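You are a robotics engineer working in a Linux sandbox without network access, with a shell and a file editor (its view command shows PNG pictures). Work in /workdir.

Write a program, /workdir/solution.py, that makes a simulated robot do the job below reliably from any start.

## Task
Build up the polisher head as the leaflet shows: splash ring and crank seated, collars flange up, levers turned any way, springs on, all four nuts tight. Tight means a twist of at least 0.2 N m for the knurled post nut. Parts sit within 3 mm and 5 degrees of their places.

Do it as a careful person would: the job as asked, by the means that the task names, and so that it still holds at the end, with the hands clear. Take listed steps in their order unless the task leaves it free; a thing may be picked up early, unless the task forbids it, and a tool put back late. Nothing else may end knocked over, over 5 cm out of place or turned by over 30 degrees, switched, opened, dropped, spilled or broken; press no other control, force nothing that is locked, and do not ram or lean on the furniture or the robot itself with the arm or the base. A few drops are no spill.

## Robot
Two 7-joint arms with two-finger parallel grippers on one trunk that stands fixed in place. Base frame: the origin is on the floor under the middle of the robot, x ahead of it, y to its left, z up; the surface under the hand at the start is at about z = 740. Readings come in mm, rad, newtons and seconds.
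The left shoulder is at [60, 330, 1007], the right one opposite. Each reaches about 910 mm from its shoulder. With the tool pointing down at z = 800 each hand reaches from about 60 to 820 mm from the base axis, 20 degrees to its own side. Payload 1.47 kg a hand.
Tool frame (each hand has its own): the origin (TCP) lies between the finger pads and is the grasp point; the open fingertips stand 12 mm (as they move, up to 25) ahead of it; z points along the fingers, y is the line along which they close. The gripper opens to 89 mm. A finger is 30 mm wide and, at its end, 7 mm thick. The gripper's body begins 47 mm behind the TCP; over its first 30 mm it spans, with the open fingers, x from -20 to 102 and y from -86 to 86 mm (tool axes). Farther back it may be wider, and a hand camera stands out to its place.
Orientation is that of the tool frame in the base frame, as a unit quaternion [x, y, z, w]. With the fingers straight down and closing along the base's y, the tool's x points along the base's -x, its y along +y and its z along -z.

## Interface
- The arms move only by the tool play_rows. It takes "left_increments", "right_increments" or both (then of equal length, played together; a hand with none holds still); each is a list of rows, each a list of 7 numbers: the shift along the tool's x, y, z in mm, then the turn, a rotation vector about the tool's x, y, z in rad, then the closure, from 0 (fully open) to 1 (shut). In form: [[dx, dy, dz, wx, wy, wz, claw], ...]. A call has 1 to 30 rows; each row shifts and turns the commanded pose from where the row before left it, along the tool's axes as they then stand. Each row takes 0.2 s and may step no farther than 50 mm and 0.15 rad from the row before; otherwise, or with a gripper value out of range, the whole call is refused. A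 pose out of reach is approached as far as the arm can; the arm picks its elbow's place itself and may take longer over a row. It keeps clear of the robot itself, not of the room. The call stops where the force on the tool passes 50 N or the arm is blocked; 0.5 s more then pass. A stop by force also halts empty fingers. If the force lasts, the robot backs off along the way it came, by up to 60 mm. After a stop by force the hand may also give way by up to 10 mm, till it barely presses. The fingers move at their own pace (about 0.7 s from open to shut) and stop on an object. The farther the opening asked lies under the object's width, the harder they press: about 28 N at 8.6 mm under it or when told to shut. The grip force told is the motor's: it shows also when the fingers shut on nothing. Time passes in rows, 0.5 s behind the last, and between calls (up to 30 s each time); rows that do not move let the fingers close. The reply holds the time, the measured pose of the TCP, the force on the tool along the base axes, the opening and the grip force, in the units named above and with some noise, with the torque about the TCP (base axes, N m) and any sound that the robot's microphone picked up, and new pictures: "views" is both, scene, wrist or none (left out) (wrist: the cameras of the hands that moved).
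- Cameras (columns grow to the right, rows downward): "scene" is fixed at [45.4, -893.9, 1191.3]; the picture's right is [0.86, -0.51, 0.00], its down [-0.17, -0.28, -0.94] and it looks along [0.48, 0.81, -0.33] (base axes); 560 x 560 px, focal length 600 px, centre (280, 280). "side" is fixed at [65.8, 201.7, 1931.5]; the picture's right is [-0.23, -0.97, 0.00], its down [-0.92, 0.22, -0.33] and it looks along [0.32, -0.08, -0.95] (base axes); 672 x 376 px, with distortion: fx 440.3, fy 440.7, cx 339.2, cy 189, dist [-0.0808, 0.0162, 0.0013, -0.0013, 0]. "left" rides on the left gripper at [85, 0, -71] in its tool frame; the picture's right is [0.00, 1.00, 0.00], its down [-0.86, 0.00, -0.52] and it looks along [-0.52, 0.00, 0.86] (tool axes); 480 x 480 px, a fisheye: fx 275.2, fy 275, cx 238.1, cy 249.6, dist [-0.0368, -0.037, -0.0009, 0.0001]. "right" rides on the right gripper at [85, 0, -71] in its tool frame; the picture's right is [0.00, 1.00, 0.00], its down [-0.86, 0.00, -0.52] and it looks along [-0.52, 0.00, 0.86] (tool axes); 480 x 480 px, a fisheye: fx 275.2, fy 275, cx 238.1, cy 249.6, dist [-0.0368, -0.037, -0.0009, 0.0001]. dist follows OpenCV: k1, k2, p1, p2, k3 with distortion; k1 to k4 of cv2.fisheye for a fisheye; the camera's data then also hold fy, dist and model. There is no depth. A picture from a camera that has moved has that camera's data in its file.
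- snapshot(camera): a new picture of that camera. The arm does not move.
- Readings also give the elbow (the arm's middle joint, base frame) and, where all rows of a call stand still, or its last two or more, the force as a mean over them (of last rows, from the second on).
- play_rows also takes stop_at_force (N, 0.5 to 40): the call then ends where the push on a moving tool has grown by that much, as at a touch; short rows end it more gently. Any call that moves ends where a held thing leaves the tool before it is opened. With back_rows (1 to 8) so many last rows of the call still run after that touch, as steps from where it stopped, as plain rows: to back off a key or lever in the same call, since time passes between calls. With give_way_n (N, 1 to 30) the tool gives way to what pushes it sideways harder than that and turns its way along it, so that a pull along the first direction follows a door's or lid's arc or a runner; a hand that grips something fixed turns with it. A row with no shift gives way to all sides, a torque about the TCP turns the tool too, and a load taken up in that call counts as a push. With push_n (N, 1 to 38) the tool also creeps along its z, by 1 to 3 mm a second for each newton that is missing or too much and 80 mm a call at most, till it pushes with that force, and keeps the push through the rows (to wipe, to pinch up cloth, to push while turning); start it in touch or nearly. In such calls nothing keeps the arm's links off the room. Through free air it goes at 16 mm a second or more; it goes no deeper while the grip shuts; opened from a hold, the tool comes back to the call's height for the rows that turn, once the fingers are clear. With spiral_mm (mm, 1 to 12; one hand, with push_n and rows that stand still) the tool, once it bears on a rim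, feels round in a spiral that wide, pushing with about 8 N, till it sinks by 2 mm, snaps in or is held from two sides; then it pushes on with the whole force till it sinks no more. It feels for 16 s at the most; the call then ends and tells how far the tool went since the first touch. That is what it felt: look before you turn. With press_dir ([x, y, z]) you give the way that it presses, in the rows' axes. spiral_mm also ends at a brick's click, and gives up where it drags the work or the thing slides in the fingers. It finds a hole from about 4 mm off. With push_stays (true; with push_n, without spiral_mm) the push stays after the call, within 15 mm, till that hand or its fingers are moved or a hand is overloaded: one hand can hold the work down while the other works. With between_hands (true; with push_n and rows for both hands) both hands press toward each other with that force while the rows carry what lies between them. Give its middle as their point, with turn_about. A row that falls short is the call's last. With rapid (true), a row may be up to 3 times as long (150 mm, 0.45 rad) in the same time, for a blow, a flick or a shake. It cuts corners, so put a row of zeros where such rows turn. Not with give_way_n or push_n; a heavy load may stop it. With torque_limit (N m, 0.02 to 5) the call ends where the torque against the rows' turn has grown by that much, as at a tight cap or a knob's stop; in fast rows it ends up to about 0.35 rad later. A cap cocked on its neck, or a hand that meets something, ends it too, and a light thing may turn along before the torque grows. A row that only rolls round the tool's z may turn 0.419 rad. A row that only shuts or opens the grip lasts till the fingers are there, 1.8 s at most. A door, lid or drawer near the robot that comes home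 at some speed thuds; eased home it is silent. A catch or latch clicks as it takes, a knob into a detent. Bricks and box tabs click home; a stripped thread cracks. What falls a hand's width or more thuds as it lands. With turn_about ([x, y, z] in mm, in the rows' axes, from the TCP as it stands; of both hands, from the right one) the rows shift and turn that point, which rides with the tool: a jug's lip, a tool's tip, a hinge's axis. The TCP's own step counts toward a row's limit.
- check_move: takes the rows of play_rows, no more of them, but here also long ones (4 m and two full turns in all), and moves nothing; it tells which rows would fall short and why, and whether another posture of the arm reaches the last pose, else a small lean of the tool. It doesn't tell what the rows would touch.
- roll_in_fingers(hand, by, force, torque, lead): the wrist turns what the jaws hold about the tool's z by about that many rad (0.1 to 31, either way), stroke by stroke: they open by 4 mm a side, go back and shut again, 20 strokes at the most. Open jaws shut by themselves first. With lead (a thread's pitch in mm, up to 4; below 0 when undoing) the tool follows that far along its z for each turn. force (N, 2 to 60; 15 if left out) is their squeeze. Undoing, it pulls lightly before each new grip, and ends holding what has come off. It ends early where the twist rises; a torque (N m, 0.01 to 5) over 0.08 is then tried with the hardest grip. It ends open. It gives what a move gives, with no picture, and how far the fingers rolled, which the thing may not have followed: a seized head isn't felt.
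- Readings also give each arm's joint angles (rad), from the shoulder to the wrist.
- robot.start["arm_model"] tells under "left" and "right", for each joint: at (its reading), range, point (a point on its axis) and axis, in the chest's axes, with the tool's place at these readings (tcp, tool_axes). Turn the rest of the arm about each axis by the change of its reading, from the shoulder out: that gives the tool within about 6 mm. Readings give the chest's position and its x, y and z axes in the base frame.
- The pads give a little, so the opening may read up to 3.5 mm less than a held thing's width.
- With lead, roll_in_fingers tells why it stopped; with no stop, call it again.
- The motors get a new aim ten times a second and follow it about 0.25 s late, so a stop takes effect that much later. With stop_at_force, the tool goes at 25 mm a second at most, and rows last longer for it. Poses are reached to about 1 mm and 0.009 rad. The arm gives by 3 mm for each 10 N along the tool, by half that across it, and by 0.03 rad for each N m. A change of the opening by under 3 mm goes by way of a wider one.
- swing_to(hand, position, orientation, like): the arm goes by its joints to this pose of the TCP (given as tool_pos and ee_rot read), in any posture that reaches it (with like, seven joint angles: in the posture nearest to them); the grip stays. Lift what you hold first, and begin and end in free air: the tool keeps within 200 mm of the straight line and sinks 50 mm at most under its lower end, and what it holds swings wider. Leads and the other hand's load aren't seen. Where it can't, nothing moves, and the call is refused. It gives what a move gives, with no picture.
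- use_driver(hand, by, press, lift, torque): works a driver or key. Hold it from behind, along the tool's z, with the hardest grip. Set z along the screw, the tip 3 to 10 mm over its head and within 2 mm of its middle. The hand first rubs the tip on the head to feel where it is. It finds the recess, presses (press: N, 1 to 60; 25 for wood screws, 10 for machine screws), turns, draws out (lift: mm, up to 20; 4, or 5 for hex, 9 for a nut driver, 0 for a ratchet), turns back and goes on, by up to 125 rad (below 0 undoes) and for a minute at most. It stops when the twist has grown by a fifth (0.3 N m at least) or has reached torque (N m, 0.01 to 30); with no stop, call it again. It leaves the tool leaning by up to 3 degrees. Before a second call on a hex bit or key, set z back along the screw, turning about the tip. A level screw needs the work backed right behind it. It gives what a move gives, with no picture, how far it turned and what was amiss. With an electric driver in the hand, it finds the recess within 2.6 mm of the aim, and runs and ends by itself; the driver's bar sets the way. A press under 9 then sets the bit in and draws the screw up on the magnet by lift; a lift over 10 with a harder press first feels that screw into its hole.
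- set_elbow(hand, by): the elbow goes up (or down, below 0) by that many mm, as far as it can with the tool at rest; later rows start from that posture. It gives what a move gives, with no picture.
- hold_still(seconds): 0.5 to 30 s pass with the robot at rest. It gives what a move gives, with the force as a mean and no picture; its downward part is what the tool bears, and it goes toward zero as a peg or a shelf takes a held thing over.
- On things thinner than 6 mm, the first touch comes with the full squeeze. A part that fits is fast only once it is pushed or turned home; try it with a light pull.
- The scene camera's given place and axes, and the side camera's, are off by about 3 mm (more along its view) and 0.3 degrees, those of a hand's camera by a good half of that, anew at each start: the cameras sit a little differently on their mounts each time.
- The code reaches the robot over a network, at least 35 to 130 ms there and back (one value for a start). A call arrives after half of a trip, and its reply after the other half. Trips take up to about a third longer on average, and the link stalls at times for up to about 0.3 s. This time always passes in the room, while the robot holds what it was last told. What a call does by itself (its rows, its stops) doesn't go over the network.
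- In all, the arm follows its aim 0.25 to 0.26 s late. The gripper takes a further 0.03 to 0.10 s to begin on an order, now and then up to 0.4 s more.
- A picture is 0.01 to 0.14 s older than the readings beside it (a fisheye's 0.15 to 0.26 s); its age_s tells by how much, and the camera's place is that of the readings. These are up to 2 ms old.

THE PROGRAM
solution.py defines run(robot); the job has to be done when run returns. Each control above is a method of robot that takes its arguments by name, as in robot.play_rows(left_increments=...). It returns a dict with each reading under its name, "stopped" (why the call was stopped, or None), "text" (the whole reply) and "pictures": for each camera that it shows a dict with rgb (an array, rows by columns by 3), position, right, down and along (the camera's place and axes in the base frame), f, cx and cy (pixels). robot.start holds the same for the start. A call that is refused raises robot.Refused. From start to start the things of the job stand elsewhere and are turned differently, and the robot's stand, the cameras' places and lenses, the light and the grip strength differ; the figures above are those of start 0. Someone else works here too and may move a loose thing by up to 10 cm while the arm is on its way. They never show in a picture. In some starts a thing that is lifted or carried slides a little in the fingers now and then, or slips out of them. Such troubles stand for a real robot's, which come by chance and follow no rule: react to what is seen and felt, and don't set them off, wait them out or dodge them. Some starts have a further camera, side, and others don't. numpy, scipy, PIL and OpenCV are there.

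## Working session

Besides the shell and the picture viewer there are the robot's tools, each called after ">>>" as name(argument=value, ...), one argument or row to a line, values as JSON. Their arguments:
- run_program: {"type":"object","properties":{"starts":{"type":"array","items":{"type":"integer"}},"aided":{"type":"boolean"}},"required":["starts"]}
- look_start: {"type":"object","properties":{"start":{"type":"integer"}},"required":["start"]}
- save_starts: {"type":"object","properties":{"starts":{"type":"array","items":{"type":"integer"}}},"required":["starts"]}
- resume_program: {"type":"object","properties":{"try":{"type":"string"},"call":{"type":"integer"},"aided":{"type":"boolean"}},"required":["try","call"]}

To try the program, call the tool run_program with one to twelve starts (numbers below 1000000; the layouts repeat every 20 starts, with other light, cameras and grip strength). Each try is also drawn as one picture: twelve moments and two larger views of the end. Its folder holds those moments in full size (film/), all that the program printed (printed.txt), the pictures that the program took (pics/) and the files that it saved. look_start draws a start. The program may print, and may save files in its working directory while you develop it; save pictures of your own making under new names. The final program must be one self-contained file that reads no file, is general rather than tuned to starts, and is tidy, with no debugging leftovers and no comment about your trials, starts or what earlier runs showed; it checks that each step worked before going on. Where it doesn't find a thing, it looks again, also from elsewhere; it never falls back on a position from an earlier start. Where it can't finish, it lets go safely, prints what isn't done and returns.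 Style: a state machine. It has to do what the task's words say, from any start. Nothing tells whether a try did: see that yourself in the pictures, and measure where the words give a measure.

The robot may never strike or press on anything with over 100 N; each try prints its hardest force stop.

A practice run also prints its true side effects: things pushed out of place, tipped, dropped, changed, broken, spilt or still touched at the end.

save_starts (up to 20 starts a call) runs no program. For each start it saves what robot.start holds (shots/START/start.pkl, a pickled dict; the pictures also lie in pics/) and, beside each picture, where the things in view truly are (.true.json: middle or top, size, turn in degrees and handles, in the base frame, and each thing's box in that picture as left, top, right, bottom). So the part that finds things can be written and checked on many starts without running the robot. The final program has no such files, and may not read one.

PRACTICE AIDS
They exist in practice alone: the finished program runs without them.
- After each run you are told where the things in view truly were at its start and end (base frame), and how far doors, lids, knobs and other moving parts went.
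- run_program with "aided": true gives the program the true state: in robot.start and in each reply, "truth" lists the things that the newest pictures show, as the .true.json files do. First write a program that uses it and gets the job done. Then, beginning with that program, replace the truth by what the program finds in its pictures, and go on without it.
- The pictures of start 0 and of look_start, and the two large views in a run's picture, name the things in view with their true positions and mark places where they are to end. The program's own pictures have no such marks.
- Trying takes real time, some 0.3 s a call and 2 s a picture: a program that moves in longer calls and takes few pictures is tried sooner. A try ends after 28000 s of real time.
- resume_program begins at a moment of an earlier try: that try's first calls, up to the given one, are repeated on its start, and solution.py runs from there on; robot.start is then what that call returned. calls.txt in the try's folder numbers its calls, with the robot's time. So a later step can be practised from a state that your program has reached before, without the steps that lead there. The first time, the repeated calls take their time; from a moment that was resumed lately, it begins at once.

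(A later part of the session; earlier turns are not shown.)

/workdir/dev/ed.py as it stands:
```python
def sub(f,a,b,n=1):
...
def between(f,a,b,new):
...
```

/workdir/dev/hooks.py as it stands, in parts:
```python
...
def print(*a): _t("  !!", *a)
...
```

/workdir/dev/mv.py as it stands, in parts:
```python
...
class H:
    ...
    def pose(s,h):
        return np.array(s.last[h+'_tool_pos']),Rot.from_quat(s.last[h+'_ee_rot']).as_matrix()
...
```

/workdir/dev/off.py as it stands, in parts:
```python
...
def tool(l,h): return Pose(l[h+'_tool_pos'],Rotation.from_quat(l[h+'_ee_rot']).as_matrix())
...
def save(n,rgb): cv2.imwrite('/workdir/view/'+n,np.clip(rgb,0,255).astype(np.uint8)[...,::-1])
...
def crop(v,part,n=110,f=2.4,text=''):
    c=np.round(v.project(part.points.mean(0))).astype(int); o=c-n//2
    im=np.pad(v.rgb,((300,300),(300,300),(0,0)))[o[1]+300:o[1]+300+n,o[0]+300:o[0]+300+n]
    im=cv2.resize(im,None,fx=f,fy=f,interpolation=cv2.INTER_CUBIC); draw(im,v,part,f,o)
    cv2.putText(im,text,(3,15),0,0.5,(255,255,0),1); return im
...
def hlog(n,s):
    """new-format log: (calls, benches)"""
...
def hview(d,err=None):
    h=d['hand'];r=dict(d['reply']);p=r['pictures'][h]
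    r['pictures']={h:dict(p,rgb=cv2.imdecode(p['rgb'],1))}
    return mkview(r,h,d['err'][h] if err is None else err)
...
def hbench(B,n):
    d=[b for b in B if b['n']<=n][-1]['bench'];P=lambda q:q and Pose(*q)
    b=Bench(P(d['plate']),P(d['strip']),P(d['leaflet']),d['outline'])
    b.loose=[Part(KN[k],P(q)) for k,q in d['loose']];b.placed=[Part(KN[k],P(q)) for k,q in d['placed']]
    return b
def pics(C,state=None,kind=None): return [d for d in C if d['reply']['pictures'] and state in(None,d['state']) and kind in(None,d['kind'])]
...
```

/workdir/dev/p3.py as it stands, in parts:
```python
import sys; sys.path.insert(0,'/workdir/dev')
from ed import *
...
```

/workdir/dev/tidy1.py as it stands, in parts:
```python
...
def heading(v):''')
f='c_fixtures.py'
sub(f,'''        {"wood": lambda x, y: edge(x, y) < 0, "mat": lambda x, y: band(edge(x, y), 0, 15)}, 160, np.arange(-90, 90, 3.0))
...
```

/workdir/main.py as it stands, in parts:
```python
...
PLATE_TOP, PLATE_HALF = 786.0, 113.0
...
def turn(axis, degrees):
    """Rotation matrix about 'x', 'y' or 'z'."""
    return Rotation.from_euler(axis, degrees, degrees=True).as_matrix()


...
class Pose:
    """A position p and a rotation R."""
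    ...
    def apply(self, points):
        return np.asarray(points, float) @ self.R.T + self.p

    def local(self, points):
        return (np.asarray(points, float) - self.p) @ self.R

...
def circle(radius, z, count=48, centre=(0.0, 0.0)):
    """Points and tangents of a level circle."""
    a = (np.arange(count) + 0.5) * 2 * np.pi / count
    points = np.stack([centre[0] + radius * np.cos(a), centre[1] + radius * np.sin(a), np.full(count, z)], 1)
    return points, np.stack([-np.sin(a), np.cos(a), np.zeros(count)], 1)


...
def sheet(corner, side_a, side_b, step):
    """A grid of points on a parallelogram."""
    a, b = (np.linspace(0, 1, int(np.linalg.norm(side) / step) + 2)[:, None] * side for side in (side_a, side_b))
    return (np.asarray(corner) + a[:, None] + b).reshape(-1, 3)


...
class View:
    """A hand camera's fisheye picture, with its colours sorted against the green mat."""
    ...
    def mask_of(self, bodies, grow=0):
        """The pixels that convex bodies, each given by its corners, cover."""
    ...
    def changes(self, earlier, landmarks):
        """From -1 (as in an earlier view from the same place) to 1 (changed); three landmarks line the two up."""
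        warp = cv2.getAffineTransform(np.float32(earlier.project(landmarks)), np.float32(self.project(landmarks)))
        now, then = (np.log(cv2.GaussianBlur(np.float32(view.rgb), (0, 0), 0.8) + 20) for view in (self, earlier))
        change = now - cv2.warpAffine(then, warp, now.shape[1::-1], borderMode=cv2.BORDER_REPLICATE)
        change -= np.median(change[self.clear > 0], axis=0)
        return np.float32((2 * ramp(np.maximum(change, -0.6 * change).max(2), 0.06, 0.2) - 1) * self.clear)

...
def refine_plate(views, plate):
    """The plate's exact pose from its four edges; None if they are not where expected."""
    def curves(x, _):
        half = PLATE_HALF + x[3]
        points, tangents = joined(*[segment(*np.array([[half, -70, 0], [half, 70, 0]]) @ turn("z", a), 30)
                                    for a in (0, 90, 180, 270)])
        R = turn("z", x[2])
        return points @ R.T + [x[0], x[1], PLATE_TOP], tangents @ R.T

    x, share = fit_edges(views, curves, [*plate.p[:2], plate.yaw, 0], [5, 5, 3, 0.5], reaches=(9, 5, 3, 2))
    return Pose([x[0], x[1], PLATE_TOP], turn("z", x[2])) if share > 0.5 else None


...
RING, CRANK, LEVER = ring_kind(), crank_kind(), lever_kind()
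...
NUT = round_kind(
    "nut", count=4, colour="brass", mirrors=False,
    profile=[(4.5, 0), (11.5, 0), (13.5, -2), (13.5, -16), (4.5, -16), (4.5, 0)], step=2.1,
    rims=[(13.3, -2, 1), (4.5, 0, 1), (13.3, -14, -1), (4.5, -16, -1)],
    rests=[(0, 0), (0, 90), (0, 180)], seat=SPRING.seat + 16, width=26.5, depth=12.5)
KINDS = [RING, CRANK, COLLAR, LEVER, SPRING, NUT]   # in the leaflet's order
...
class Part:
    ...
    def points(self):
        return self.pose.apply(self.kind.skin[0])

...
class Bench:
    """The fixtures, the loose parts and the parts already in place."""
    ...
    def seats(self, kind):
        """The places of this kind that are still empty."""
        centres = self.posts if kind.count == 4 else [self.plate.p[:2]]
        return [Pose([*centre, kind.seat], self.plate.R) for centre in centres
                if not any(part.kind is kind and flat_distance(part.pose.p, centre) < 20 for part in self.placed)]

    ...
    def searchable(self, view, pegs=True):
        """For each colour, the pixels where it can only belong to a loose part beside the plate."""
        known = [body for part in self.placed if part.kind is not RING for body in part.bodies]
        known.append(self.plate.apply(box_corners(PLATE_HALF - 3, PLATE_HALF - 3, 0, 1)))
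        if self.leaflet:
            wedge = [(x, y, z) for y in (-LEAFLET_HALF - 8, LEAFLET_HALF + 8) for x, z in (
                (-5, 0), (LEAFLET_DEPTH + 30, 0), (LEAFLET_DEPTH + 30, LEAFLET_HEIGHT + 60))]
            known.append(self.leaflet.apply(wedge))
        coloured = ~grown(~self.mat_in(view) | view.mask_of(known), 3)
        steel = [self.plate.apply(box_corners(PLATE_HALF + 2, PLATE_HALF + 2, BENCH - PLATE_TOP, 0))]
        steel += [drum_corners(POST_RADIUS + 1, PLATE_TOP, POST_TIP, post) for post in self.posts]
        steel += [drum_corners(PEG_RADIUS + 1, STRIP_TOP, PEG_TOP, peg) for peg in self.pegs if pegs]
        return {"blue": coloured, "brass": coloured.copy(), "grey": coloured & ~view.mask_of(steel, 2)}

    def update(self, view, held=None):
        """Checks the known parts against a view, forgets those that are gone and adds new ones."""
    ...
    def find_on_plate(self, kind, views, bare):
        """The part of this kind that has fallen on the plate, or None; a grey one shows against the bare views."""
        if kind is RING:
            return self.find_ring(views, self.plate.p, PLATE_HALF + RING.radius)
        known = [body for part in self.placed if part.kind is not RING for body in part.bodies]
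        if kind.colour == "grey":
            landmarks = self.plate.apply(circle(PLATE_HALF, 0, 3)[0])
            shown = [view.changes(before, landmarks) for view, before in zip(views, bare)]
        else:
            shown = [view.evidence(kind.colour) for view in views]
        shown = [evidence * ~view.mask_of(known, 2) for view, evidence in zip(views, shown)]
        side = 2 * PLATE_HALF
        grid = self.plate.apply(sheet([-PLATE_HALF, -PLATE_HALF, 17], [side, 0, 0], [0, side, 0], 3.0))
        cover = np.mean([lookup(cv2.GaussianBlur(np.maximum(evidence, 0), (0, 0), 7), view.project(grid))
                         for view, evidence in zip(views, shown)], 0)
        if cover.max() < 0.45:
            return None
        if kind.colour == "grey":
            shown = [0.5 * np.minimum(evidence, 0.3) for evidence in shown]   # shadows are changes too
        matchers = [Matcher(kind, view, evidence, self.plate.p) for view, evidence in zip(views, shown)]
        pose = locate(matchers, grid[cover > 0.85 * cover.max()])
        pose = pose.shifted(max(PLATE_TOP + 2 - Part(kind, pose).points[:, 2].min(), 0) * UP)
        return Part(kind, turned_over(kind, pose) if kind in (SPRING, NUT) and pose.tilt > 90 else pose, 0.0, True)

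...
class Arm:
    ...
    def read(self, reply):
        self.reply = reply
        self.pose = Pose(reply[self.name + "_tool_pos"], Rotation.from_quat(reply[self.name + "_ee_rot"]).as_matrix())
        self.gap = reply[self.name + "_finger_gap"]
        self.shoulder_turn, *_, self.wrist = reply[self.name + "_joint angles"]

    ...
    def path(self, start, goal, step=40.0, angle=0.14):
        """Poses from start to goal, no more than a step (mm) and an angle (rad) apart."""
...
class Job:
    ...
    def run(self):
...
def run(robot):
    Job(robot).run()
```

```bash
cd /workdir; sed -n 300,570p src/h_job.py; cat dev/build.sh dev/hooks.py dev/ed.py
```

```text
            taker.grip(0)
            if abs(taker.gap - take.width) > 3.5:
                raise Trouble(f"the {taker.name} hand did not get hold of the {self.part.kind.name}")
            self.arm, self.plan, self.held = taker, plan.taker, take.pose.inverse()
        finally:
            empty = giver if self.arm is taker else taker
            empty.grip(max(plan.opening, plan.taker.opening))
            for arm in (empty, self.arm):
                if angle_between(arm.pose.R[:, 2], -UP) > 45:
                    arm.move(arm.pose.backed(50), step=15.0)
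                arm.move(arm.parking())
                arm.straighten()
        return self.put_aside

    def put_aside(self):
        """Chooses a spot on the mat for the held part."""
        arm, plan = self.arm, self.plan
        self.use(arm)
        boxes, planner = gripper_boxes(plan.opening), Planner(self.bench, self.arms, self.part, self.use)
        goals = (goal for goal in planner.mat_places(arm, plan.grip) if arm.reaches(goal @ plan.grip.pose)
                 and clearance(goal @ plan.grip.pose, boxes, planner.obstacles, BENCH - 10) >= MIN_ROOM)
        self.plan = Plan(arm, plan.grip, plan.opening, next(goals, self.part.pose), False)
        return self.carry

    def carry(self):
        """Takes the part over its goal and measures how it sits in the fingers."""
        arm, plan, kind = self.arm, self.plan, self.part.kind
        lift = entry_height(kind) - plan.goal.p[2] if plan.seats else 45
        view = self.travel((plan.goal @ self.held.inverse()).shifted(lift * UP), look=True)
        if not self.holding():
            raise Trouble(f"the {kind.name} slipped")
        self.measure_hold(view)
        if plan.seats:
            return self.seat
        self.bench.update(view, Part(kind, arm.pose @ self.held))
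        if not self.put_offs and self.bench.room_for(Part(kind, plan.goal)) < 5:
            self.put_offs += 1
            return self.put_aside
        return self.set_down

    def measure_hold(self, view):
        """Corrects the part's pose in the fingers if the picture shows that it has slid down or tipped."""
        kind, expected, axes = self.part.kind, view.tool @ self.held, view.tool.R
        matcher = part_matcher(kind, view, expected)
        near, near_score = refine([matcher], expected, [0.4, 0.4, 0.4, 0, 0, 5 * kind.keyed], axes, stiffness=3.0)
        sigma = {RING: [0, 0.4, 3, 0, 0, 0], SPRING: [0, 0.4, 3, 1.5, 0, 0], NUT: [0, 0.4, 3, 1.5, 0, 0]}.get(
            kind, [0, 0.4, 3, 1.5, 5, 5 * kind.keyed]) if self.plan.grip.square else [1, 1, 3, 6, 10, 3]
        starts = [expected, expected.shifted(-5 * UP)]
        if kind is CRANK:
            starts += [expected @ Pose(R=turn("z", yaw)) for yaw in (-90, -60, -30, 30, 60, 90)]
        fits = [refine([matcher], start, sigma, axes, stiffness=2.0, rounds=18) for start in starts]
        slid, slid_score = max(fits, key=lambda fit: fit[1])
        if slid_score > 1.15 * near_score + 10 or self.seatings:
            expected = slid
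        elif kind is CRANK:
            expected = Pose(expected.p, near.R)
        self.held = view.tool.inverse() @ expected

    # Putting down.

    def above_goal(self):
        """How far the held part is above its goal."""
        return (self.arm.pose @ self.held).p[2] - self.plan.goal.p[2]

    def is_down(self):
        """Whether the held part is so far into its place that nothing can hold it up any more."""
        return self.above_goal() < {RING: 3.0, CRANK: 3.0, NUT: THREAD_RUN + 3.0}.get(self.part.kind, 8.0)

    def seat(self):
        """Lowers the part into its place by touch."""
        arm, plan, kind = self.arm, self.plan, self.part.kind
        if kind is not CRANK:
            carried = (arm.pose @ self.held).R
            plan.goal = Pose(plan.goal.p, tipped(carried[:, 2], UP) @ carried)
        start, over = arm.pose, (plan.goal @ self.held.inverse()).at_height(arm.pose.p[2])
        arm.move(over)
        foot = self.held.apply([0, 0, -kind.height])
        arm.home_in(Pose(over.apply(foot) - arm.pose.R @ foot, arm.pose.R))
        arm.feel(arm.pose.shifted(-(self.above_goal() + 4) * UP))
        for angle in (0.15, -0.3, 0.15) if kind is CRANK and self.seatings else ():
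            if not self.is_down():
                arm.play([[0, 0, 0, 0, 0, angle / 12, arm.claw]] * 12, push_n=8, torque_limit=0.15)
        height = np.inf
        while self.holding() and not self.is_down() and arm.pose.p[2] < height - 3.5:
            height = arm.pose.p[2]
            arm.play([arm.still()] * 2, push_n=9, spiral_mm=2.5 + 0.8 * self.seatings)
        if not self.holding():
            self.held = None
            raise Trouble(f"the {kind.name} slipped")
        if not self.is_down():
            self.seatings += 1
            if self.seatings > 3:
                raise Trouble(f"the {kind.name} does not go into its place")
            arm.move(arm.pose.at_height(start.p[2]), step=5.0)
            return self.carry
        if kind is not NUT:
            return self.let_go
        taken = self.above_goal() > THREAD_RUN / 3
        self.held, self.thread = None, Thread(arm.pose.p[2])
        return self.run_down if taken else self.pull_nut

    def wind_back(self):
        """Turns the open hand back for a new stroke and centres it on the nut."""
        arm = self.arm
        arm.grip(self.plan.opening)
        arm.roll(-arm.roll_room(-1))
        arm.move(facing_down([*self.plan.goal.p[:2], self.thread.height], lean_and_yaw(arm.pose.R)[1]))

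    def run_down(self):
        """Spins the nut down its thread with long strokes of the wrist."""
        arm, thread = self.arm, self.thread
        while thread.turned < MAX_RUN:
            arm.grip(0)
            if not self.holding():
                self.thread = None
                raise Trouble("the nut did not stay on its post")
            angle, before = max(arm.roll_room(1), 0.1), arm.wrist
            stopped = arm.roll(angle, angle * PITCH / (2 * np.pi) + (thread.turned < 6), torque_limit=0.16)
            thread.turned += abs(arm.wrist - before) + 0.1
            self.wind_back()
            if stopped and thread.turned > MIN_RUN:
                break
        return self.tighten

    def tighten(self):
        """Turns the nut with the hardest grip as far as the fingers hold, and makes sure that it bears the twist."""
        arm = self.arm
        for torque in (2 * TIGHT, TIGHT, TIGHT, TIGHT):
            arm.read(self.robot.roll_in_fingers(hand=arm.name, by=1.5, torque=torque, lead=PITCH))
            if "torque asked" in (arm.reply["stopped"] or ""):
                self.thread.tight = True
                return self.let_go
            self.wind_back()
        return self.run_down if self.thread.turned < MAX_RUN else self.pull_nut

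    def pull_nut(self):
        """Tries a doubtful nut with a light pull. One that comes off is upside down and has slid over the thread."""
        arm = self.arm
        arm.grip(0)
        down = arm.pose
        if arm.feel(down.shifted(25 * UP)):
            arm.move(down, step=3.0)
            return self.run_down if self.thread.turned < MAX_RUN else self.let_go
        self.held, self.thread = down.inverse() @ turned_over(NUT, self.plan.goal), None
        self.plan.grip = Grip(self.held.inverse(), NUT.width, False)
        raise Trouble("the nut is upside down")

    def return_to_nut(self):
        """Comes back, with the arm set straight, to a nut that is on its post but not tight."""
        arm, thread = self.arm, self.thread
        self.park()
        arm.set_gap(self.plan.opening)
        self.travel(arm.swung([*self.plan.goal.p[:2], thread.height + 30], 180))
        arm.feel(arm.pose.at_height(thread.height))
        return self.run_down

    def let_go(self):
        """Opens the fingers, draws back and sees, or else feels, that the part stays in its place."""
        arm, part, thread = self.arm, self.part, self.thread
        arm.grip(self.plan.opening)
        self.held = self.thread = None
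        down, picked, part.pose = arm.pose, part.pose, self.plan.goal
        clear = down.at_height(max(down.p[2] + 30, POST_TIP + 40 if part.kind.count == 4 else 0))
        if not shows(arm.move(clear, step=15.0, look=True), part):
            arm.feel(down, step=5.0)
            arm.grip(0)
            there = self.holding() and arm.pose.p[2] < down.p[2] + 3
            if there and part.kind is RING and self.seatings < 2:
                # Feeling at the rim does not tell whether the far side is down.
                self.held, self.seatings, part.pose = self.plan.grip.pose.inverse(), self.seatings + 1, picked
                return self.carry
            arm.grip(self.plan.opening)
            arm.move(clear, step=15.0)
            if not there:
                raise Trouble(f"the {part.kind.name} did not stay in its place")
        self.bench.placed.append(part)
        self.loose_nuts += bool(thread and not thread.tight)
        print(f"the {part.kind.name} is in place")
        self.searches = 0
        return self.choose

    def set_down(self):
        """Stands the part on the mat, for another grip or for the other arm."""
        arm, part, plan = self.arm, self.part, self.plan
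        gap = release_gap(plan.grip, plan.opening)
        to_mat = Part(part.kind, arm.pose @ self.held).points[:, 2].min() - BENCH
        down = min(to_mat + 2, clearance(arm.pose, gripper_boxes(gap)) - MIN_ROOM)
        end = arm.pose.shifted(-down * UP)
        if not arm.feel(end.shifted(6 * UP), step=5.0):
            arm.feel(end, force=3.0, step=1.5)
        if arm.pose.p[2] > end.p[2] + 8 + 10 * self.put_offs:
            self.put_offs += 1
            raise Trouble("the spot on the mat is not free")
        pose = arm.pose @ self.held
        arm.grip(gap)
        self.held = None
        if pose.tilt < 60:
            pose = Pose(pose.p, tipped(pose.R @ turn("y", part.kind.rests[0][1])[2], UP) @ pose.R)
        part.pose = self.bench.settled(part.kind, pose, 10.0)
        part.seen_from, part.inspected = np.inf, False
        part.failures += 0.5
        self.bench.loose.append(part)
        arm.move(hover_over(arm.pose, gap), step=8.0)
        return self.choose

    # When something goes wrong.

    def recover(self):
        """Frees the hand and takes up the job again."""
        arm, part = self.arm, self.part
        if self.bench is None:
            return self.survey
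        arm.play([arm.still()] * 3)
        if self.held and arm.gap > 5:
            if not self.holding():   # it has slid down and is caught by a narrower piece
                self.held = self.held.shifted([0, 0, part.kind.depth + 8])
                self.plan.grip = Grip(self.held.inverse(), arm.gap, False)
            self.lift(entry_height(part.kind) + 20)
            return self.put_aside
        self.held = None
        if part:
            part.failures += 1
            part.inspected = False
        if arm.pose.p[2] < POST_TIP + 40:
            arm.grip(max(arm.gap, self.plan.opening if self.plan else 0))
            arm.play(arm.rows([hover_over(arm.pose, arm.gap)], 10.0))
        self.lift(930)
        if self.thread:
            return self.return_to_nut
        arm.set_gap(arm.OPEN)
        swing = np.clip(arm.swing(arm.pose), 30, 330)
        lookouts = [arm.within_reach(arm.swung([*arm.pose.p[:2], 960], swing)), arm.swung(arm.easy + 980 * UP, swing)]
        lookout = next((pose for pose in lookouts if arm.can_follow([pose])), arm.parking())
        self.bench.update(arm.move(lookout, look=True))
        return self.search if part and len(self.candidates()) < len(self.bench.seats(part.kind)) else self.choose

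    def lift(self, height):
        """Takes the hand up: straight if the arm can, else aslant toward where it moves freely."""
        arm = self.arm
        up = arm.pose.at_height(max(arm.pose.p[2], height))
        goals = [arm.within_reach(up.shifted(by * unit((arm.easy - up.p) * [1, 1, 0]))) for by in (0, 50, 120, 200)]
        arm.feel(next((goal for goal in goals if arm.can_follow([goal])), up), force=12.0, step=5.0)

    def finish(self):
        """Puts down what is still held, takes the hands clear and reports."""
        arm = self.arm
        try:
            if self.held and self.holding():
                arm.feel(arm.pose.at_height(BENCH + 25))
                arm.grip(self.plan.opening)
                self.held = None
            self.park()
        except (Trouble, self.robot.Refused) as trouble:
            print(f"finish: {trouble}")
        left = ["everything"] if self.bench is None else [
            f"{len(self.bench.seats(kind))} x {kind.name} to put on" for kind in KINDS if self.bench.seats(kind)]
        left += [f"{self.loose_nuts} x nut to tighten"] * bool(self.loose_nuts)
        print("not done: " + ", ".join(left) if left else "the polisher head is built up")


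def run(robot):
    Job(robot).run()
cd /workdir; cat src/*.py > main.py; cat main.py dev/hooks.py $1 > solution.py


# ==== development hooks ====
import pickle as _pk, time as _tm, traceback as _tb, resource as _rs
np.set_printoptions(precision=1, suppress=True, linewidth=200)
_T = open("trace.txt", "w", buffering=1); _L = open("log.pkl", "wb"); _S = dict(clock=0.0, state="", n=0)
def _t(*a): __builtins__["print"](*a, file=_T) if isinstance(__builtins__, dict) else __builtins__.print(*a, file=_T)
def print(*a): _t("  !!", *a)
class _Proxy:
    def __init__(s, r): s.r = r; s.start = r.start; s.Refused = r.Refused; s.job = None
    def __getattr__(s, name):
        def call(**k):
            rep = getattr(s.r, name)(**k); _S["n"] += 1
            d = {a: b for a, b in rep.items() if a not in ("pictures",)}
            d["pictures"] = {c: dict(p, rgb=cv2.imencode(".png", p["rgb"])[1]) for c, p in (rep.get("pictures") or {}).items()}
            j = s.job; h = k.get("hand") or next((a[:-11] for a in k if a.endswith("_increments")), j.arm and j.arm.name)
            _pk.dump(dict(n=_S["n"], state=_S["state"], name=name, args=k, reply=d, hand=h, kind=j.part and j.part.kind.name,
                          err={a.name: a.mount_error for a in j.arms}, held=j.held and (j.held.p, j.held.R), part=j.part and (j.part.pose.p, j.part.pose.R)), _L); _L.flush()
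            if name == "check_move":
                if any("short" in a for a in rep): _t("    check:", rep["text"].replace("\n", " ")[:200])
                return rep
            _S["clock"] = rep["clock"]
            opts = {a: b for a, b in k.items() if "incre" not in a and a not in ("views", "hand", "position", "orientation", "like")}
            _t(f"    {_S['n']} {rep['clock']:.0f}s {h[0]}{"" if name == "play_rows" else " " + name} n{len(k.get(h + '_increments', []))}", opts or "", rep[h + "_tool_pos"], "F", rep[h + "_wrist_force"], "Tz", rep[h + "_wrist_torque"][2],
               "g", rep[h + "_finger_gap"], "j1 %.1f j7 %.1f" % tuple(rep[h + "_joint angles"][::6]), "PIC" if d["pictures"] else "", (rep["stopped"] or "")[:150])
            return rep
        return call
def _wrap(name):
    f = getattr(Job, name)
    def g(self):
        _S["state"] = name; c = _tm.process_time()
        p = self.part
        _t(f"{name} {_S['clock']:.0f}s", p.kind.name + f" {p.pose.p} tilt {p.pose.tilt:.0f} yaw {p.pose.yaw:.0f} f{p.failures}" if p and name != "choose" else "")
        if name == "choose" and self.bench:
            b = self.bench; pose = lambda q: q and (q.p, q.R)
            _pk.dump(dict(n=_S["n"], bench=dict(plate=pose(b.plate), strip=pose(b.strip), leaflet=pose(b.leaflet), outline=b.outline,
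                     loose=[(q.kind.name, pose(q.pose)) for q in b.loose], placed=[(q.kind.name, pose(q.pose)) for q in b.placed])), _L)
        try: r = f(self)
        except (ValueError, QhullError): _t("  !! EXC", _tb.format_exc()); raise
        if name == "approach" and self.plan:
            q = self.plan; _t("  plan", q.arm.name, "seat" if q.seats else "MAT", q.goal.p, "tilt %.0f" % q.goal.tilt, "open", q.opening, "square", q.grip.square)
        if name == "carry" and self.held:
            n = self.plan.grip.pose.inverse(); _t("  held", self.held.p, "d", self.held.p - n.p, Rotation.from_matrix(self.held.R @ n.R.T).as_rotvec(degrees=True))
        if name in ("survey", "measure_plate") and self.bench:
            b = self.bench; _t("  plate", b.plate.p.round(2).tolist(), "%.2f" % b.plate.yaw, [a.mount_error for a in self.arms], [sum(q.kind is k for q in b.loose) for k in KINDS])
        if _tm.process_time() - c > 2: _t("  cpu %.1f" % (_tm.process_time() - c))
        return r
    g.__name__ = name; setattr(Job, name, g)
for _n in "survey measure_plate note_plate search search_plate choose inspect approach grasp turn_over put_aside carry seat run_down tighten pull_nut return_to_nut let_go set_down recover".split() + globals().get("_MORE", []):
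    if hasattr(Job, _n): _wrap(_n)
def run(robot):
    t = _tm.time(); p = _Proxy(robot); p.job = Job(p)
    try: p.job.run()
    except Exception: _t(_tb.format_exc()); raise
    finally: _t("real %.0f cpu %.0f mem %d" % (_tm.time() - t, _tm.process_time(), _rs.getrusage(_rs.RUSAGE_SELF).ru_maxrss / 1000))
def sub(f,a,b,n=1):
    p='/workdir/src/'+f.removesuffix('.py')+'.py'; s=open(p).read(); assert s.count(a)>=1,(f,a); assert n==0 or s.count(a)==n,(f,a,s.count(a)); open(p,'w').write(s.replace(a,b))
def between(f,a,b,new):
    p='/workdir/src/'+f.removesuffix('.py')+'.py'; s=open(p).read(); i=s.index(a); j=s.index(b,i+1) if b else len(s); open(p,'w').write(s[:i]+new+s[j:])
```

```bash
cd /workdir; cat dev/off.py; cat dev/t52.py; ls runs | tail -20; grep -n "search_plate" runs/032_start201/trace.txt | head -20
```

```text
import sys;sys.path.insert(0,'/workdir')
from main import *
import pickle,json,glob
np.set_printoptions(precision=2,suppress=True,linewidth=200)
def tool(l,h): return Pose(l[h+'_tool_pos'],Rotation.from_quat(l[h+'_ee_rot']).as_matrix())
def mkview(l,h,e=(0,0,0)): return View(l['pictures'][h],tool(l,h),l[h+'_finger_gap'],np.array(e,float))
def start(s): return pickle.load(open(f'/workdir/shots/{s}/start.pkl','rb'))
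def runlog(n): return pickle.load(open(glob.glob(f'/workdir/runs/{n:03d}_*')[0]+'/log.pkl','rb'))
def save(n,rgb): cv2.imwrite('/workdir/view/'+n,np.clip(rgb,0,255).astype(np.uint8)[...,::-1])
def grid(ims,cols):
    H=max(i.shape[0] for i in ims);W=max(i.shape[1] for i in ims)
    ims=[cv2.copyMakeBorder(np.clip(i,0,255).astype(np.uint8),0,H-i.shape[0],0,W-i.shape[1],0) for i in ims]
    while len(ims)%cols: ims.append(ims[0]*0)
    return np.vstack([np.hstack(ims[i:i+cols]) for i in range(0,len(ims),cols)])
def classes(v):
    c=v.colours;o=np.zeros(v.rgb.shape)
    for k,col in dict(mat=(0,70,0),steel=(230,230,230),wood=(160,80,30),brass=(255,230,0),blue=(0,80,255),black=(-80,-200,-60)).items(): o+=c[k][...,None]*col
    return o
def rlog(n,s): return pickle.load(open(f'/workdir/runs/{n:03d}_start{s}/log.pkl','rb'))
def truths(L):
    T={}
    for t,h,l in L:
        for th in l.get('truth',[]): T[(th['name'],tuple(th['centre']))]=th
    return list(T.values())
CEN={'splash ring':(0,0,-8),'crank':(0,0,-1.5),'collar':(0,0,-15),'lever':(17,3,-5.8),'spring':(0,0,-9),'nut':(0,0,-8)}
def report(parts,T):
    for p in sorted(parts,key=lambda p:KINDS.index(p.kind)):
        c=p.pose.apply(CEN[p.kind.name]); th=min(T,key=lambda t:np.linalg.norm(c-t['centre']))
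        d=c-th['centre']
        print('%-7s'%p.kind.name[-6:],c,'r%.0f'%p.seen_from,'tilt %.0f'%p.pose.tilt, ('err',d,'tilt',th['tilt'],'dyaw %.1f'%wrap(p.pose.yaw-th['yaw']) if p.kind.keyed else '',th['name'][-6:]) if np.linalg.norm(d)<25 else '-')
def draw(im,v,part,f=1,o=(0,0),col=(255,0,0)):
    m=Matcher(part.kind,v,None,part.pose.p); uv,_,w=m.outline(part.pose.p[None],part.pose.R[None])
    for u in uv[0][w[0]>0.05]: cv2.circle(im,tuple(int(round(c)) for c in (u-o+.5)*f-.5),max(0,int(f//4)),col,-1)
def crop(v,part,n=110,f=2.4,text=''):
    c=np.round(v.project(part.points.mean(0))).astype(int); o=c-n//2
    im=np.pad(v.rgb,((300,300),(300,300),(0,0)))[o[1]+300:o[1]+300+n,o[0]+300:o[0]+300+n]
    im=cv2.resize(im,None,fx=f,fy=f,interpolation=cv2.INTER_CUBIC); draw(im,v,part,f,o)
    cv2.putText(im,text,(3,15),0,0.5,(255,255,0),1); return im
def mkbench(vs):
    p=find_plate(vs);p=refine_plate(vs,p);ch=Chart(vs,BENCH,('grey','mat'))
    return Bench(p,find_strip(vs),find_leaflet(ch,p),find_outline(ch))
def hlog(n,s):
    """new-format log: (calls, benches)"""
    C=[];B=[]
    with open(f'/workdir/runs/{n:03d}_start{s}/log.pkl','rb') as f:
        while True:
            try: d=pickle.load(f)
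            except Exception: break
            (B if 'bench' in d else C).append(d)
    return C,B
def hview(d,err=None):
    h=d['hand'];r=dict(d['reply']);p=r['pictures'][h]
    r['pictures']={h:dict(p,rgb=cv2.imdecode(p['rgb'],1))}
    return mkview(r,h,d['err'][h] if err is None else err)
KN={k.name:k for k in KINDS}
def hbench(B,n):
    d=[b for b in B if b['n']<=n][-1]['bench'];P=lambda q:q and Pose(*q)
    b=Bench(P(d['plate']),P(d['strip']),P(d['leaflet']),d['outline'])
    b.loose=[Part(KN[k],P(q)) for k,q in d['loose']];b.placed=[Part(KN[k],P(q)) for k,q in d['placed']]
    return b
def pics(C,state=None,kind=None): return [d for d in C if d['reply']['pictures'] and state in(None,d['state']) and kind in(None,d['kind'])]
class FakeRobot:
    Refused=ValueError
    def __init__(s,st): s.start=st
    def check_move(s,**k): return {}
from off import *
import main
R=FakeRobot(start(8)); R.check_move=lambda **k:{'text':''}
arms=[Arm(R,'right'),Arm(R,'left')]
for n,s,k,kind in ((32,204,372,SPRING),(31,192,503,NUT)):
    C,B=hlog(n,s); b=hbench(B,k)
    p=[p for p in b.loose if p.kind is kind and b.on_plate(p)][0]
    pl=Planner(b,arms,p,lambda a:None).plan()
    t=pl and p.pose@pl.grip.pose
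    print(s,pl and (pl.arm.name,pl.seats,pl.opening,b.plate.local(t.p),t.R[:,1],t.R[:,2]))
for n in (22,23,24,25):
  for f in glob.glob('/workdir/runs/%03d_start*'%n):
    s=int(f.split('start')[-1]); C,B=hlog(n,s)
    T=[t for c in C[-200:] for t in c['reply'].get('truth',[]) if 'crank' in t['name'] and abs(t['centre'][2]-805)<2]
    if T and T[-1]['yaw']>0: print('crank',n,s)
fe=main.fit_edges; sh=[]
def fe2(*a,**k):
    x,s=fe(*a,**k); sh.append(round(s,2)); return x,s
main.fit_edges=fe2
for n in (28,32):
  for f in sorted(glob.glob('/workdir/runs/%03d_start*'%n)):
    s=int(f.split('start')[-1]); C,B=hlog(n,s); V=[hview(c) for c in pics(C,'measure_plate')]
    refine_plate(V,hbench(B,B[0]['n']).plate)
    if s==209: ims=[v.rgb[:400,20:460] for v in V]
print(sh)
C,B=hlog(32,201); P=[c for c in pics(C) if c['n']>=618]
ims+= [hview(c).rgb[:400,20:460] for c in [c for c in P if c['n']>=678][:1]+[c for c in P if c['state']=='search_plate'][-2:-1]]
save('a.png',grid(ims,2))
030_start169
030_start171
031_start180
031_start182
031_start183
031_start188
031_start190
031_start192
031_start193
031_start194
031_start195
031_start198
032_start201
032_start204
032_start205
032_start207
032_start209
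032_start211
032_start216
032_start217
360:search_plate 575s spring [ 453.1 -235.4  758. ] tilt 0 yaw 0 f1.0
433:search_plate 720s spring [680.3 -28.4 758. ] tilt 0 yaw 0 f1.0
514:search_plate 872s 
520:search_plate 885s 
548:search_plate 966s 
643:search_plate 1144s nut [ 396.9 -294.7  756. ] tilt 0 yaw 0 f1.0
722:search_plate 1290s nut [ 375.1 -410.   756. ] tilt 0 yaw 0 f1.0
881:search_plate 1563s nut [356.5  97.9 756. ] tilt 0 yaw 0 f2.5
986:search_plate 1762s nut [ 431.3 -159.   740. ] tilt 180 yaw -176 f4.5
1119:search_plate 1992s 
1125:search_plate 2005s 
1152:search_plate 2085s 
1161:search_plate 2109s 
1186:search_plate 2186s 
```

```bash
cd /workdir; cp -r src dev/src_032; cat > dev/p8.py <<'EOF'
import sys; sys.path.insert(0,'/workdir/dev')
from ed import *
sub('c_fixtures','turn("z", x[2])) if share > 0.5 else None','turn("z", x[2])) if share > 0.4 else None')
between('e_bench','        known = [body for part in self.placed if part.kind is not RING for body in part.bodies]\n        if kind.colour == "grey":','        cover = np.mean(',
'''        known = [body for part in self.placed if part.kind.count == 4 for body in part.bodies]
        crank = [body for part in self.placed if part.kind is CRANK for body in part.bodies]
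        landmarks = self.plate.apply(circle(PLATE_HALF, 0, 3)[0])
        shown = [view.evidence(kind.colour) for view in views]
        for view, before, evidence in zip(views, bare, shown):
            alike = view.mask_of(crank, 2) if kind is NUT else np.full(evidence.shape, kind.colour == "grey")
            evidence[alike] = view.changes(before, landmarks)[alike]
            evidence[view.mask_of(known, 2)] = 0
        side = 2 * PLATE_HALF
        grid = self.plate.apply(sheet([-PLATE_HALF, -PLATE_HALF, 17], [side, 0, 0], [0, side, 0], 3.0))
        if crank:
            grid[np.linalg.norm((grid - self.plate.p)[:, :2], axis=1) < CRANK.radius, 2] = CRANK.seat + 10
''')
EOF
python3 dev/p8.py; sh dev/build.sh
cat > dev/t53.py <<'EOF'
from off import *
import importlib.util,subprocess,os
subprocess.run('cat /workdir/dev/src_032/*.py > /tmp/oldmain.py',shell=True)
sp=importlib.util.spec_from_file_location('oldmain','/tmp/oldmain.py'); old=importlib.util.module_from_spec(sp); sys.modules['oldmain']=old; sp.loader.exec_module(old)
def oldview(v):
    o=old.View.__new__(old.View); o.__dict__.update(rgb=v.rgb,tool=old.Pose(v.tool.p,v.tool.R),gap=v.gap,pose=old.Pose(v.pose.p,v.pose.R),focal=v.focal,centre=v.centre,dist=v.dist); return o
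OK={k.name:k for k in old.KINDS}
ims=[]
for n in map(int,sys.argv[1:]):
  for f in sorted(glob.glob('/workdir/runs/%03d_start*'%n)):
    s=int(f.split('start')[-1])
    if not os.path.exists(f+'/log.pkl'): continue
    C,B=hlog(n,s); bare=[hview(c) for c in pics(C,'note_plate')]
    P=pics(C,'search_plate')
    for i in range(0,len(P)-2,3):
        V=[hview(c) for c in P[i:i+3]]; b=hbench(B,P[i]['n']); kind=next(k for k in KINDS if b.seats(k))
        if kind in (RING,): continue
        new=b.find_on_plate(kind,V,bare)
        ob=old.Bench(old.Pose(b.plate.p,b.plate.R),None,None,None); ob.placed=[old.Part(OK[p.kind.name],old.Pose(p.pose.p,p.pose.R)) for p in b.placed]
        o=ob.find_on_plate(OK[kind.name],list(map(oldview,V)),list(map(oldview,bare)))
        d=(new is None)!=(o is None) or (new and np.linalg.norm(new.points.mean(0)-o.points.mean(0))>2.5)
        print(n,s,P[i]['n'],kind.name,o and b.plate.local(o.points.mean(0)),new and b.plate.local(new.points.mean(0)),new and round(new.pose.tilt),'DIFF' if d else '',flush=True)
        if d and new: ims+=[crop(v,new,110,2,f'{s} {P[i]["n"]}') for v in V]
if ims: save('a.png',grid(ims[:36],6))
EOF
cd dev; time python3 t53.py 32
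```

```text
32 201 243 spring None [17.13 35.74 14.47] 3 DIFF
32 201 299 spring None [17.09 35.31 14.14] 3 DIFF
32 201 356 spring None [16.88 35.34 14.73] 3 DIFF
32 201 359 spring None [17.01 35.56 13.62] 3 DIFF
32 201 386 spring [17.14 35.59 14.09] [17.07 35.66 14.92] 4 
32 201 455 nut None [-16.11 -10.67  28.04] 8 DIFF
32 201 517 nut None [-16.52 -10.64  27.79] 7 DIFF
32 201 626 nut [-62.54  -2.29  16.32] [-16.34 -10.57  27.98] 8 DIFF
32 201 703 nut None [-16.53 -10.49  27.49] 8 DIFF
32 201 795 nut None [-16.36 -10.64  27.52] 8 DIFF
32 201 798 nut None [-16.29 -10.81  27.59] 8 DIFF
32 201 825 nut None [-16.56 -10.62  27.67] 6 DIFF
32 201 828 nut None [-16.37 -10.85  27.4 ] 8 DIFF
32 201 853 nut None [-16.62 -10.55  27.49] 8 DIFF
32 204 272 spring [110.55  50.38  11.37] [110.44  50.41  11.42] 3 
32 204 359 spring [66.96 -1.35 14.26] [66.96 -1.37 14.25] 89 
32 204 373 spring [66.83 -1.29 14.17] [66.69 -1.31 13.99] 90 
32 204 387 spring [66.92 -1.35 13.7 ] [66.87 -1.34 13.93] 89 
32 204 401 spring [67.1  -1.22 13.36] [67.17 -1.21 13.41] 88 
32 204 439 spring [67.22 -1.21 14.04] [67.21 -1.22 14.  ] 88 
32 204 453 spring [67.1  -1.12 13.65] [67.06 -1.17 13.68] 89 
32 204 489 spring [66.76 -1.41 13.81] [66.78 -1.34 13.85] 89 
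32 205 64 crank [ 12.03 -42.05  13.3 ] [ 12.02 -42.05  13.28] 2 
32 205 124 collar [-55.78  16.69  20.83] [-55.83  16.75  20.84] 149 
32 205 140 collar [-52.96  18.53  18.12] [-67.26  22.58  22.58] 45 DIFF
32 205 232 collar [-44.31  20.29  22.69] [-44.05  19.97  22.78] 41 
32 205 515 spring None None None 
32 205 518 spring None None None 
32 205 547 spring None None None 
32 205 550 spring None None None 
32 205 578 spring None None None 
32 207 282 spring None None None 
32 209 295 lever None None None 
32 209 309 lever None None None 
32 216 143 lever [-55.46 115.6   28.92] [-52.51 112.36  39.95] 82 DIFF
32 216 223 lever [-66.65 101.69  18.66] [-59.67 104.15  29.86] 111 DIFF
32 216 247 lever None None None 
32 216 307 spring [ 94.5  -56.69  11.46] [ 94.56 -56.73  11.5 ] 3 
32 216 393 spring [-55.31  20.02  14.46] [-55.36  19.93  14.36] 5 
32 216 410 spring [-55.43  20.04  14.09] [-55.46  20.02  14.17] 5 
32 216 450 spring [ 94.44 -56.74  11.42] [ 94.55 -56.78  11.53] 4 
32 217 499 nut [-8.66 39.08 12.08] [-8.55 39.18 12.79] 6 
real	3m25.943s
user	3m29.611s
sys	0m2.541s
```

View /workdir/view/a.png

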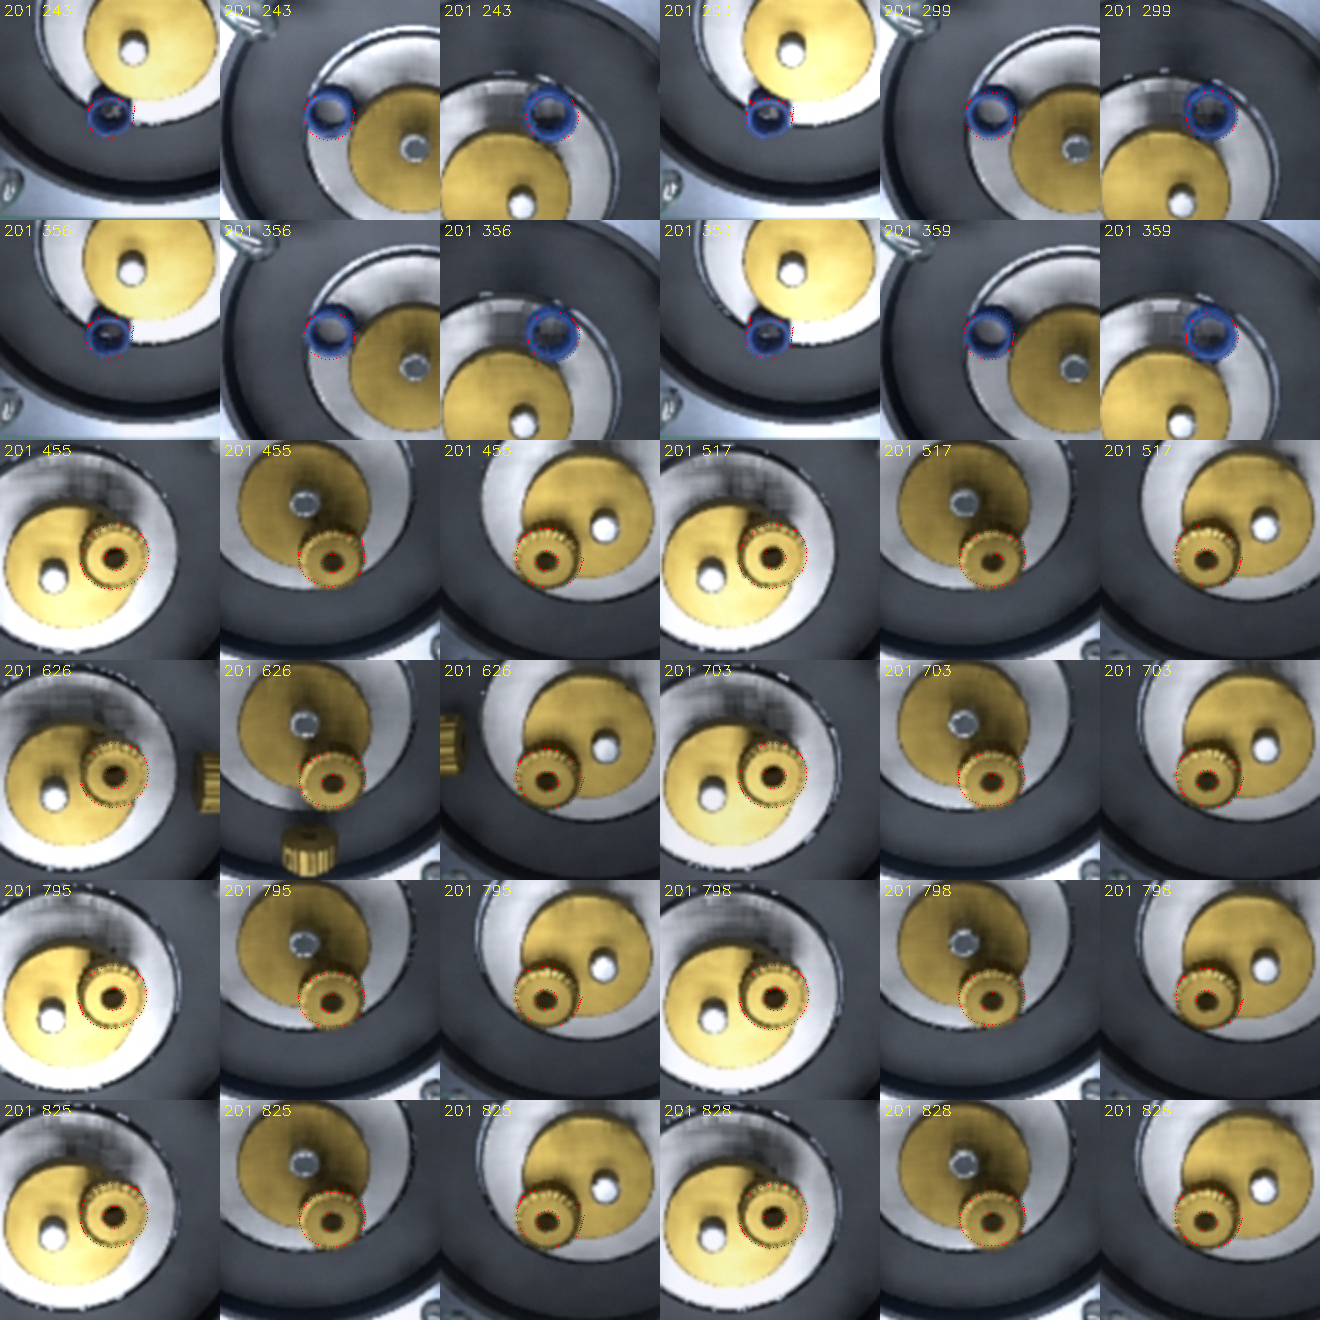

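```bash
cd /workdir/dev; nproc; (python3 t53.py 31 > /tmp/t53_31.txt; cp ../view/a.png ../view/a31.png) 2>&1 | tail; grep -c . /tmp/t53_31.txt; grep DIFF /tmp/t53_31.txt; grep -c "None None" /tmp/t53_31.txt
```

```text
2
38
31 183 348 lever [ -78.95 -115.49   21.36] [-90.57 -95.05  41.18] 91 DIFF
31 183 388 lever [-89.24 -97.49  42.02] [ -73.82 -115.47   16.35] 89 DIFF
31 183 403 lever [-91.8  -95.91  31.51] [ -95.15 -113.75   15.12] 78 DIFF
31 192 488 nut [-10.53 -58.17  10.75] [-34.54 -23.19  10.83] 3 DIFF
31 195 394 lever [-76.87 102.31  18.81] [-79.48 101.85  13.36] 152 DIFF
31 195 412 lever [-77.22 107.12  14.86] [-65.6  113.27  34.71] 146 DIFF
5
```

View /workdir/view/a31.png

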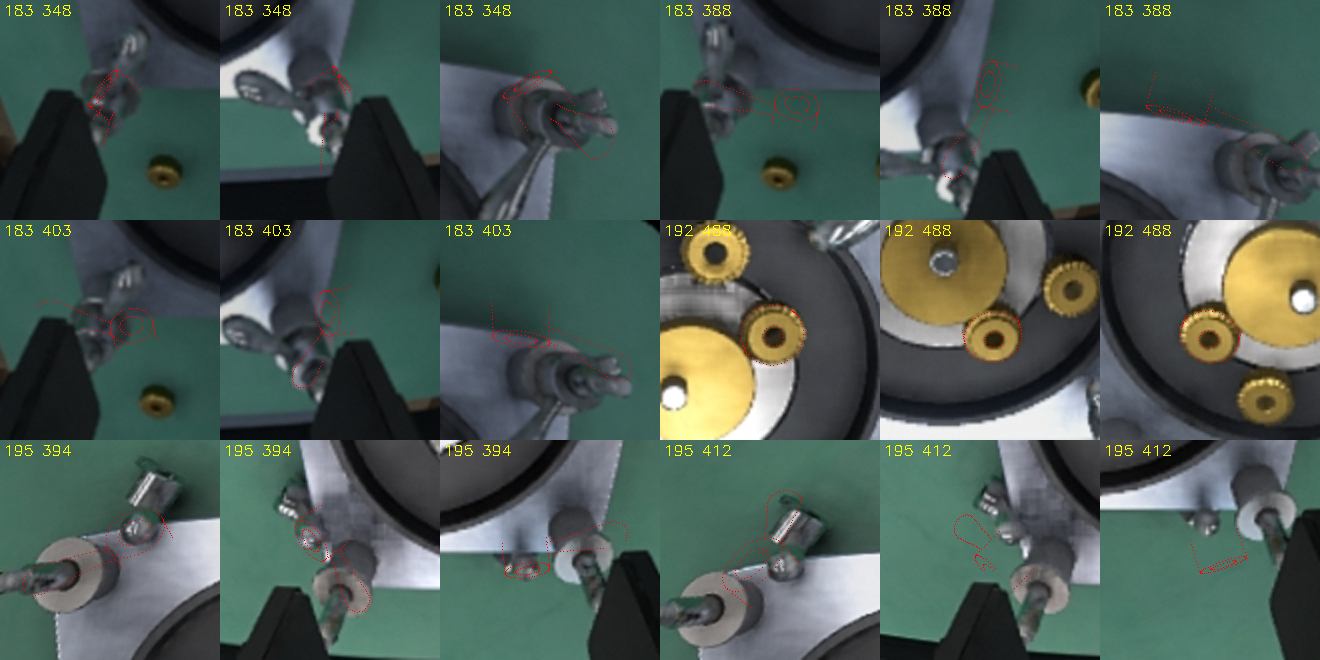

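```bash
cd /workdir; cat > dev/p9.py <<'EOF'
import sys; sys.path.insert(0,'/workdir/dev')
from ed import *
sub('e_bench','''        """The part of this kind that has fallen on the plate, or None; a grey one shows against the bare views."""
''','''        """The part of this kind that has fallen on the plate, or None.

        Where it has the colour of what lies under it, it shows as a change against the bare views.
        """
''')
sub('e_bench','''        known = [body for part in self.placed if part.kind.count == 4 for body in part.bodies]
''','''        stacks = [body for part in self.placed if part.kind.count == 4 for body in part.bodies]
''')
sub('e_bench','''            alike = view.mask_of(crank, 2) if kind is NUT else np.full(evidence.shape, kind.colour == "grey")
            evidence[alike] = view.changes(before, landmarks)[alike]
            evidence[view.mask_of(known, 2)] = 0
''','''            same_colour = view.mask_of(crank, 2) if kind is NUT else np.full(evidence.shape, kind.colour == "grey")
            evidence[same_colour] = view.changes(before, landmarks)[same_colour]
            evidence[view.mask_of(stacks, 2)] = 0
''')
EOF
python3 dev/p9.py; sh dev/build.sh; python3 dev/lint.py; sed -n '/def find_on_plate/,/def settled/p' main.py; tail -5 solution.py
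```

```text
unused local explain mask 941
unused local explain mask 942
2198 lines; 0 over 120 max 120
    def find_on_plate(self, kind, views, bare):
        """The part of this kind that has fallen on the plate, or None.

        Where it has the colour of what lies under it, it shows as a change against the bare views.
        """
        if kind is RING:
            return self.find_ring(views, self.plate.p, PLATE_HALF + RING.radius)
        stacks = [body for part in self.placed if part.kind.count == 4 for body in part.bodies]
        crank = [body for part in self.placed if part.kind is CRANK for body in part.bodies]
        landmarks = self.plate.apply(circle(PLATE_HALF, 0, 3)[0])
        shown = [view.evidence(kind.colour) for view in views]
        for view, before, evidence in zip(views, bare, shown):
            same_colour = view.mask_of(crank, 2) if kind is NUT else np.full(evidence.shape, kind.colour == "grey")
            evidence[same_colour] = view.changes(before, landmarks)[same_colour]
            evidence[view.mask_of(stacks, 2)] = 0
        side = 2 * PLATE_HALF
        grid = self.plate.apply(sheet([-PLATE_HALF, -PLATE_HALF, 17], [side, 0, 0], [0, side, 0], 3.0))
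        if crank:
            grid[np.linalg.norm((grid - self.plate.p)[:, :2], axis=1) < CRANK.radius, 2] = CRANK.seat + 10
        cover = np.mean([lookup(cv2.GaussianBlur(np.maximum(evidence, 0), (0, 0), 7), view.project(grid))
                         for view, evidence in zip(views, shown)], 0)
        if cover.max() < 0.45:
            return None
        if kind.colour == "grey":
            shown = [0.5 * np.minimum(evidence, 0.3) for evidence in shown]   # shadows are changes too
        matchers = [Matcher(kind, view, evidence, self.plate.p) for view, evidence in zip(views, shown)]
        pose = locate(matchers, grid[cover > 0.85 * cover.max()])
        pose = pose.shifted(max(PLATE_TOP + 2 - Part(kind, pose).points[:, 2].min(), 0) * UP)
        return Part(kind, turned_over(kind, pose) if kind in (SPRING, NUT) and pose.tilt > 90 else pose, 0.0, True)

    def settled(self, kind, pose, drop=4.0):
def run(robot):
    t = _tm.time(); p = _Proxy(robot); p.job = Job(p)
    try: p.job.run()
    except Exception: _t(_tb.format_exc()); raise
    finally: _t("real %.0f cpu %.0f mem %d" % (_tm.time() - t, _tm.process_time(), _rs.getrusage(_rs.RUSAGE_SELF).ru_maxrss / 1000))
```

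```bash
cd /workdir; cp main.py solution.py; grep -c "development hooks" solution.py; python3 -c "import ast;ast.parse(open('solution.py').read());print('ok')"; mkdir -p dev/final; cp solution.py dev/final/sol_033.py
```

```text
0
ok
```

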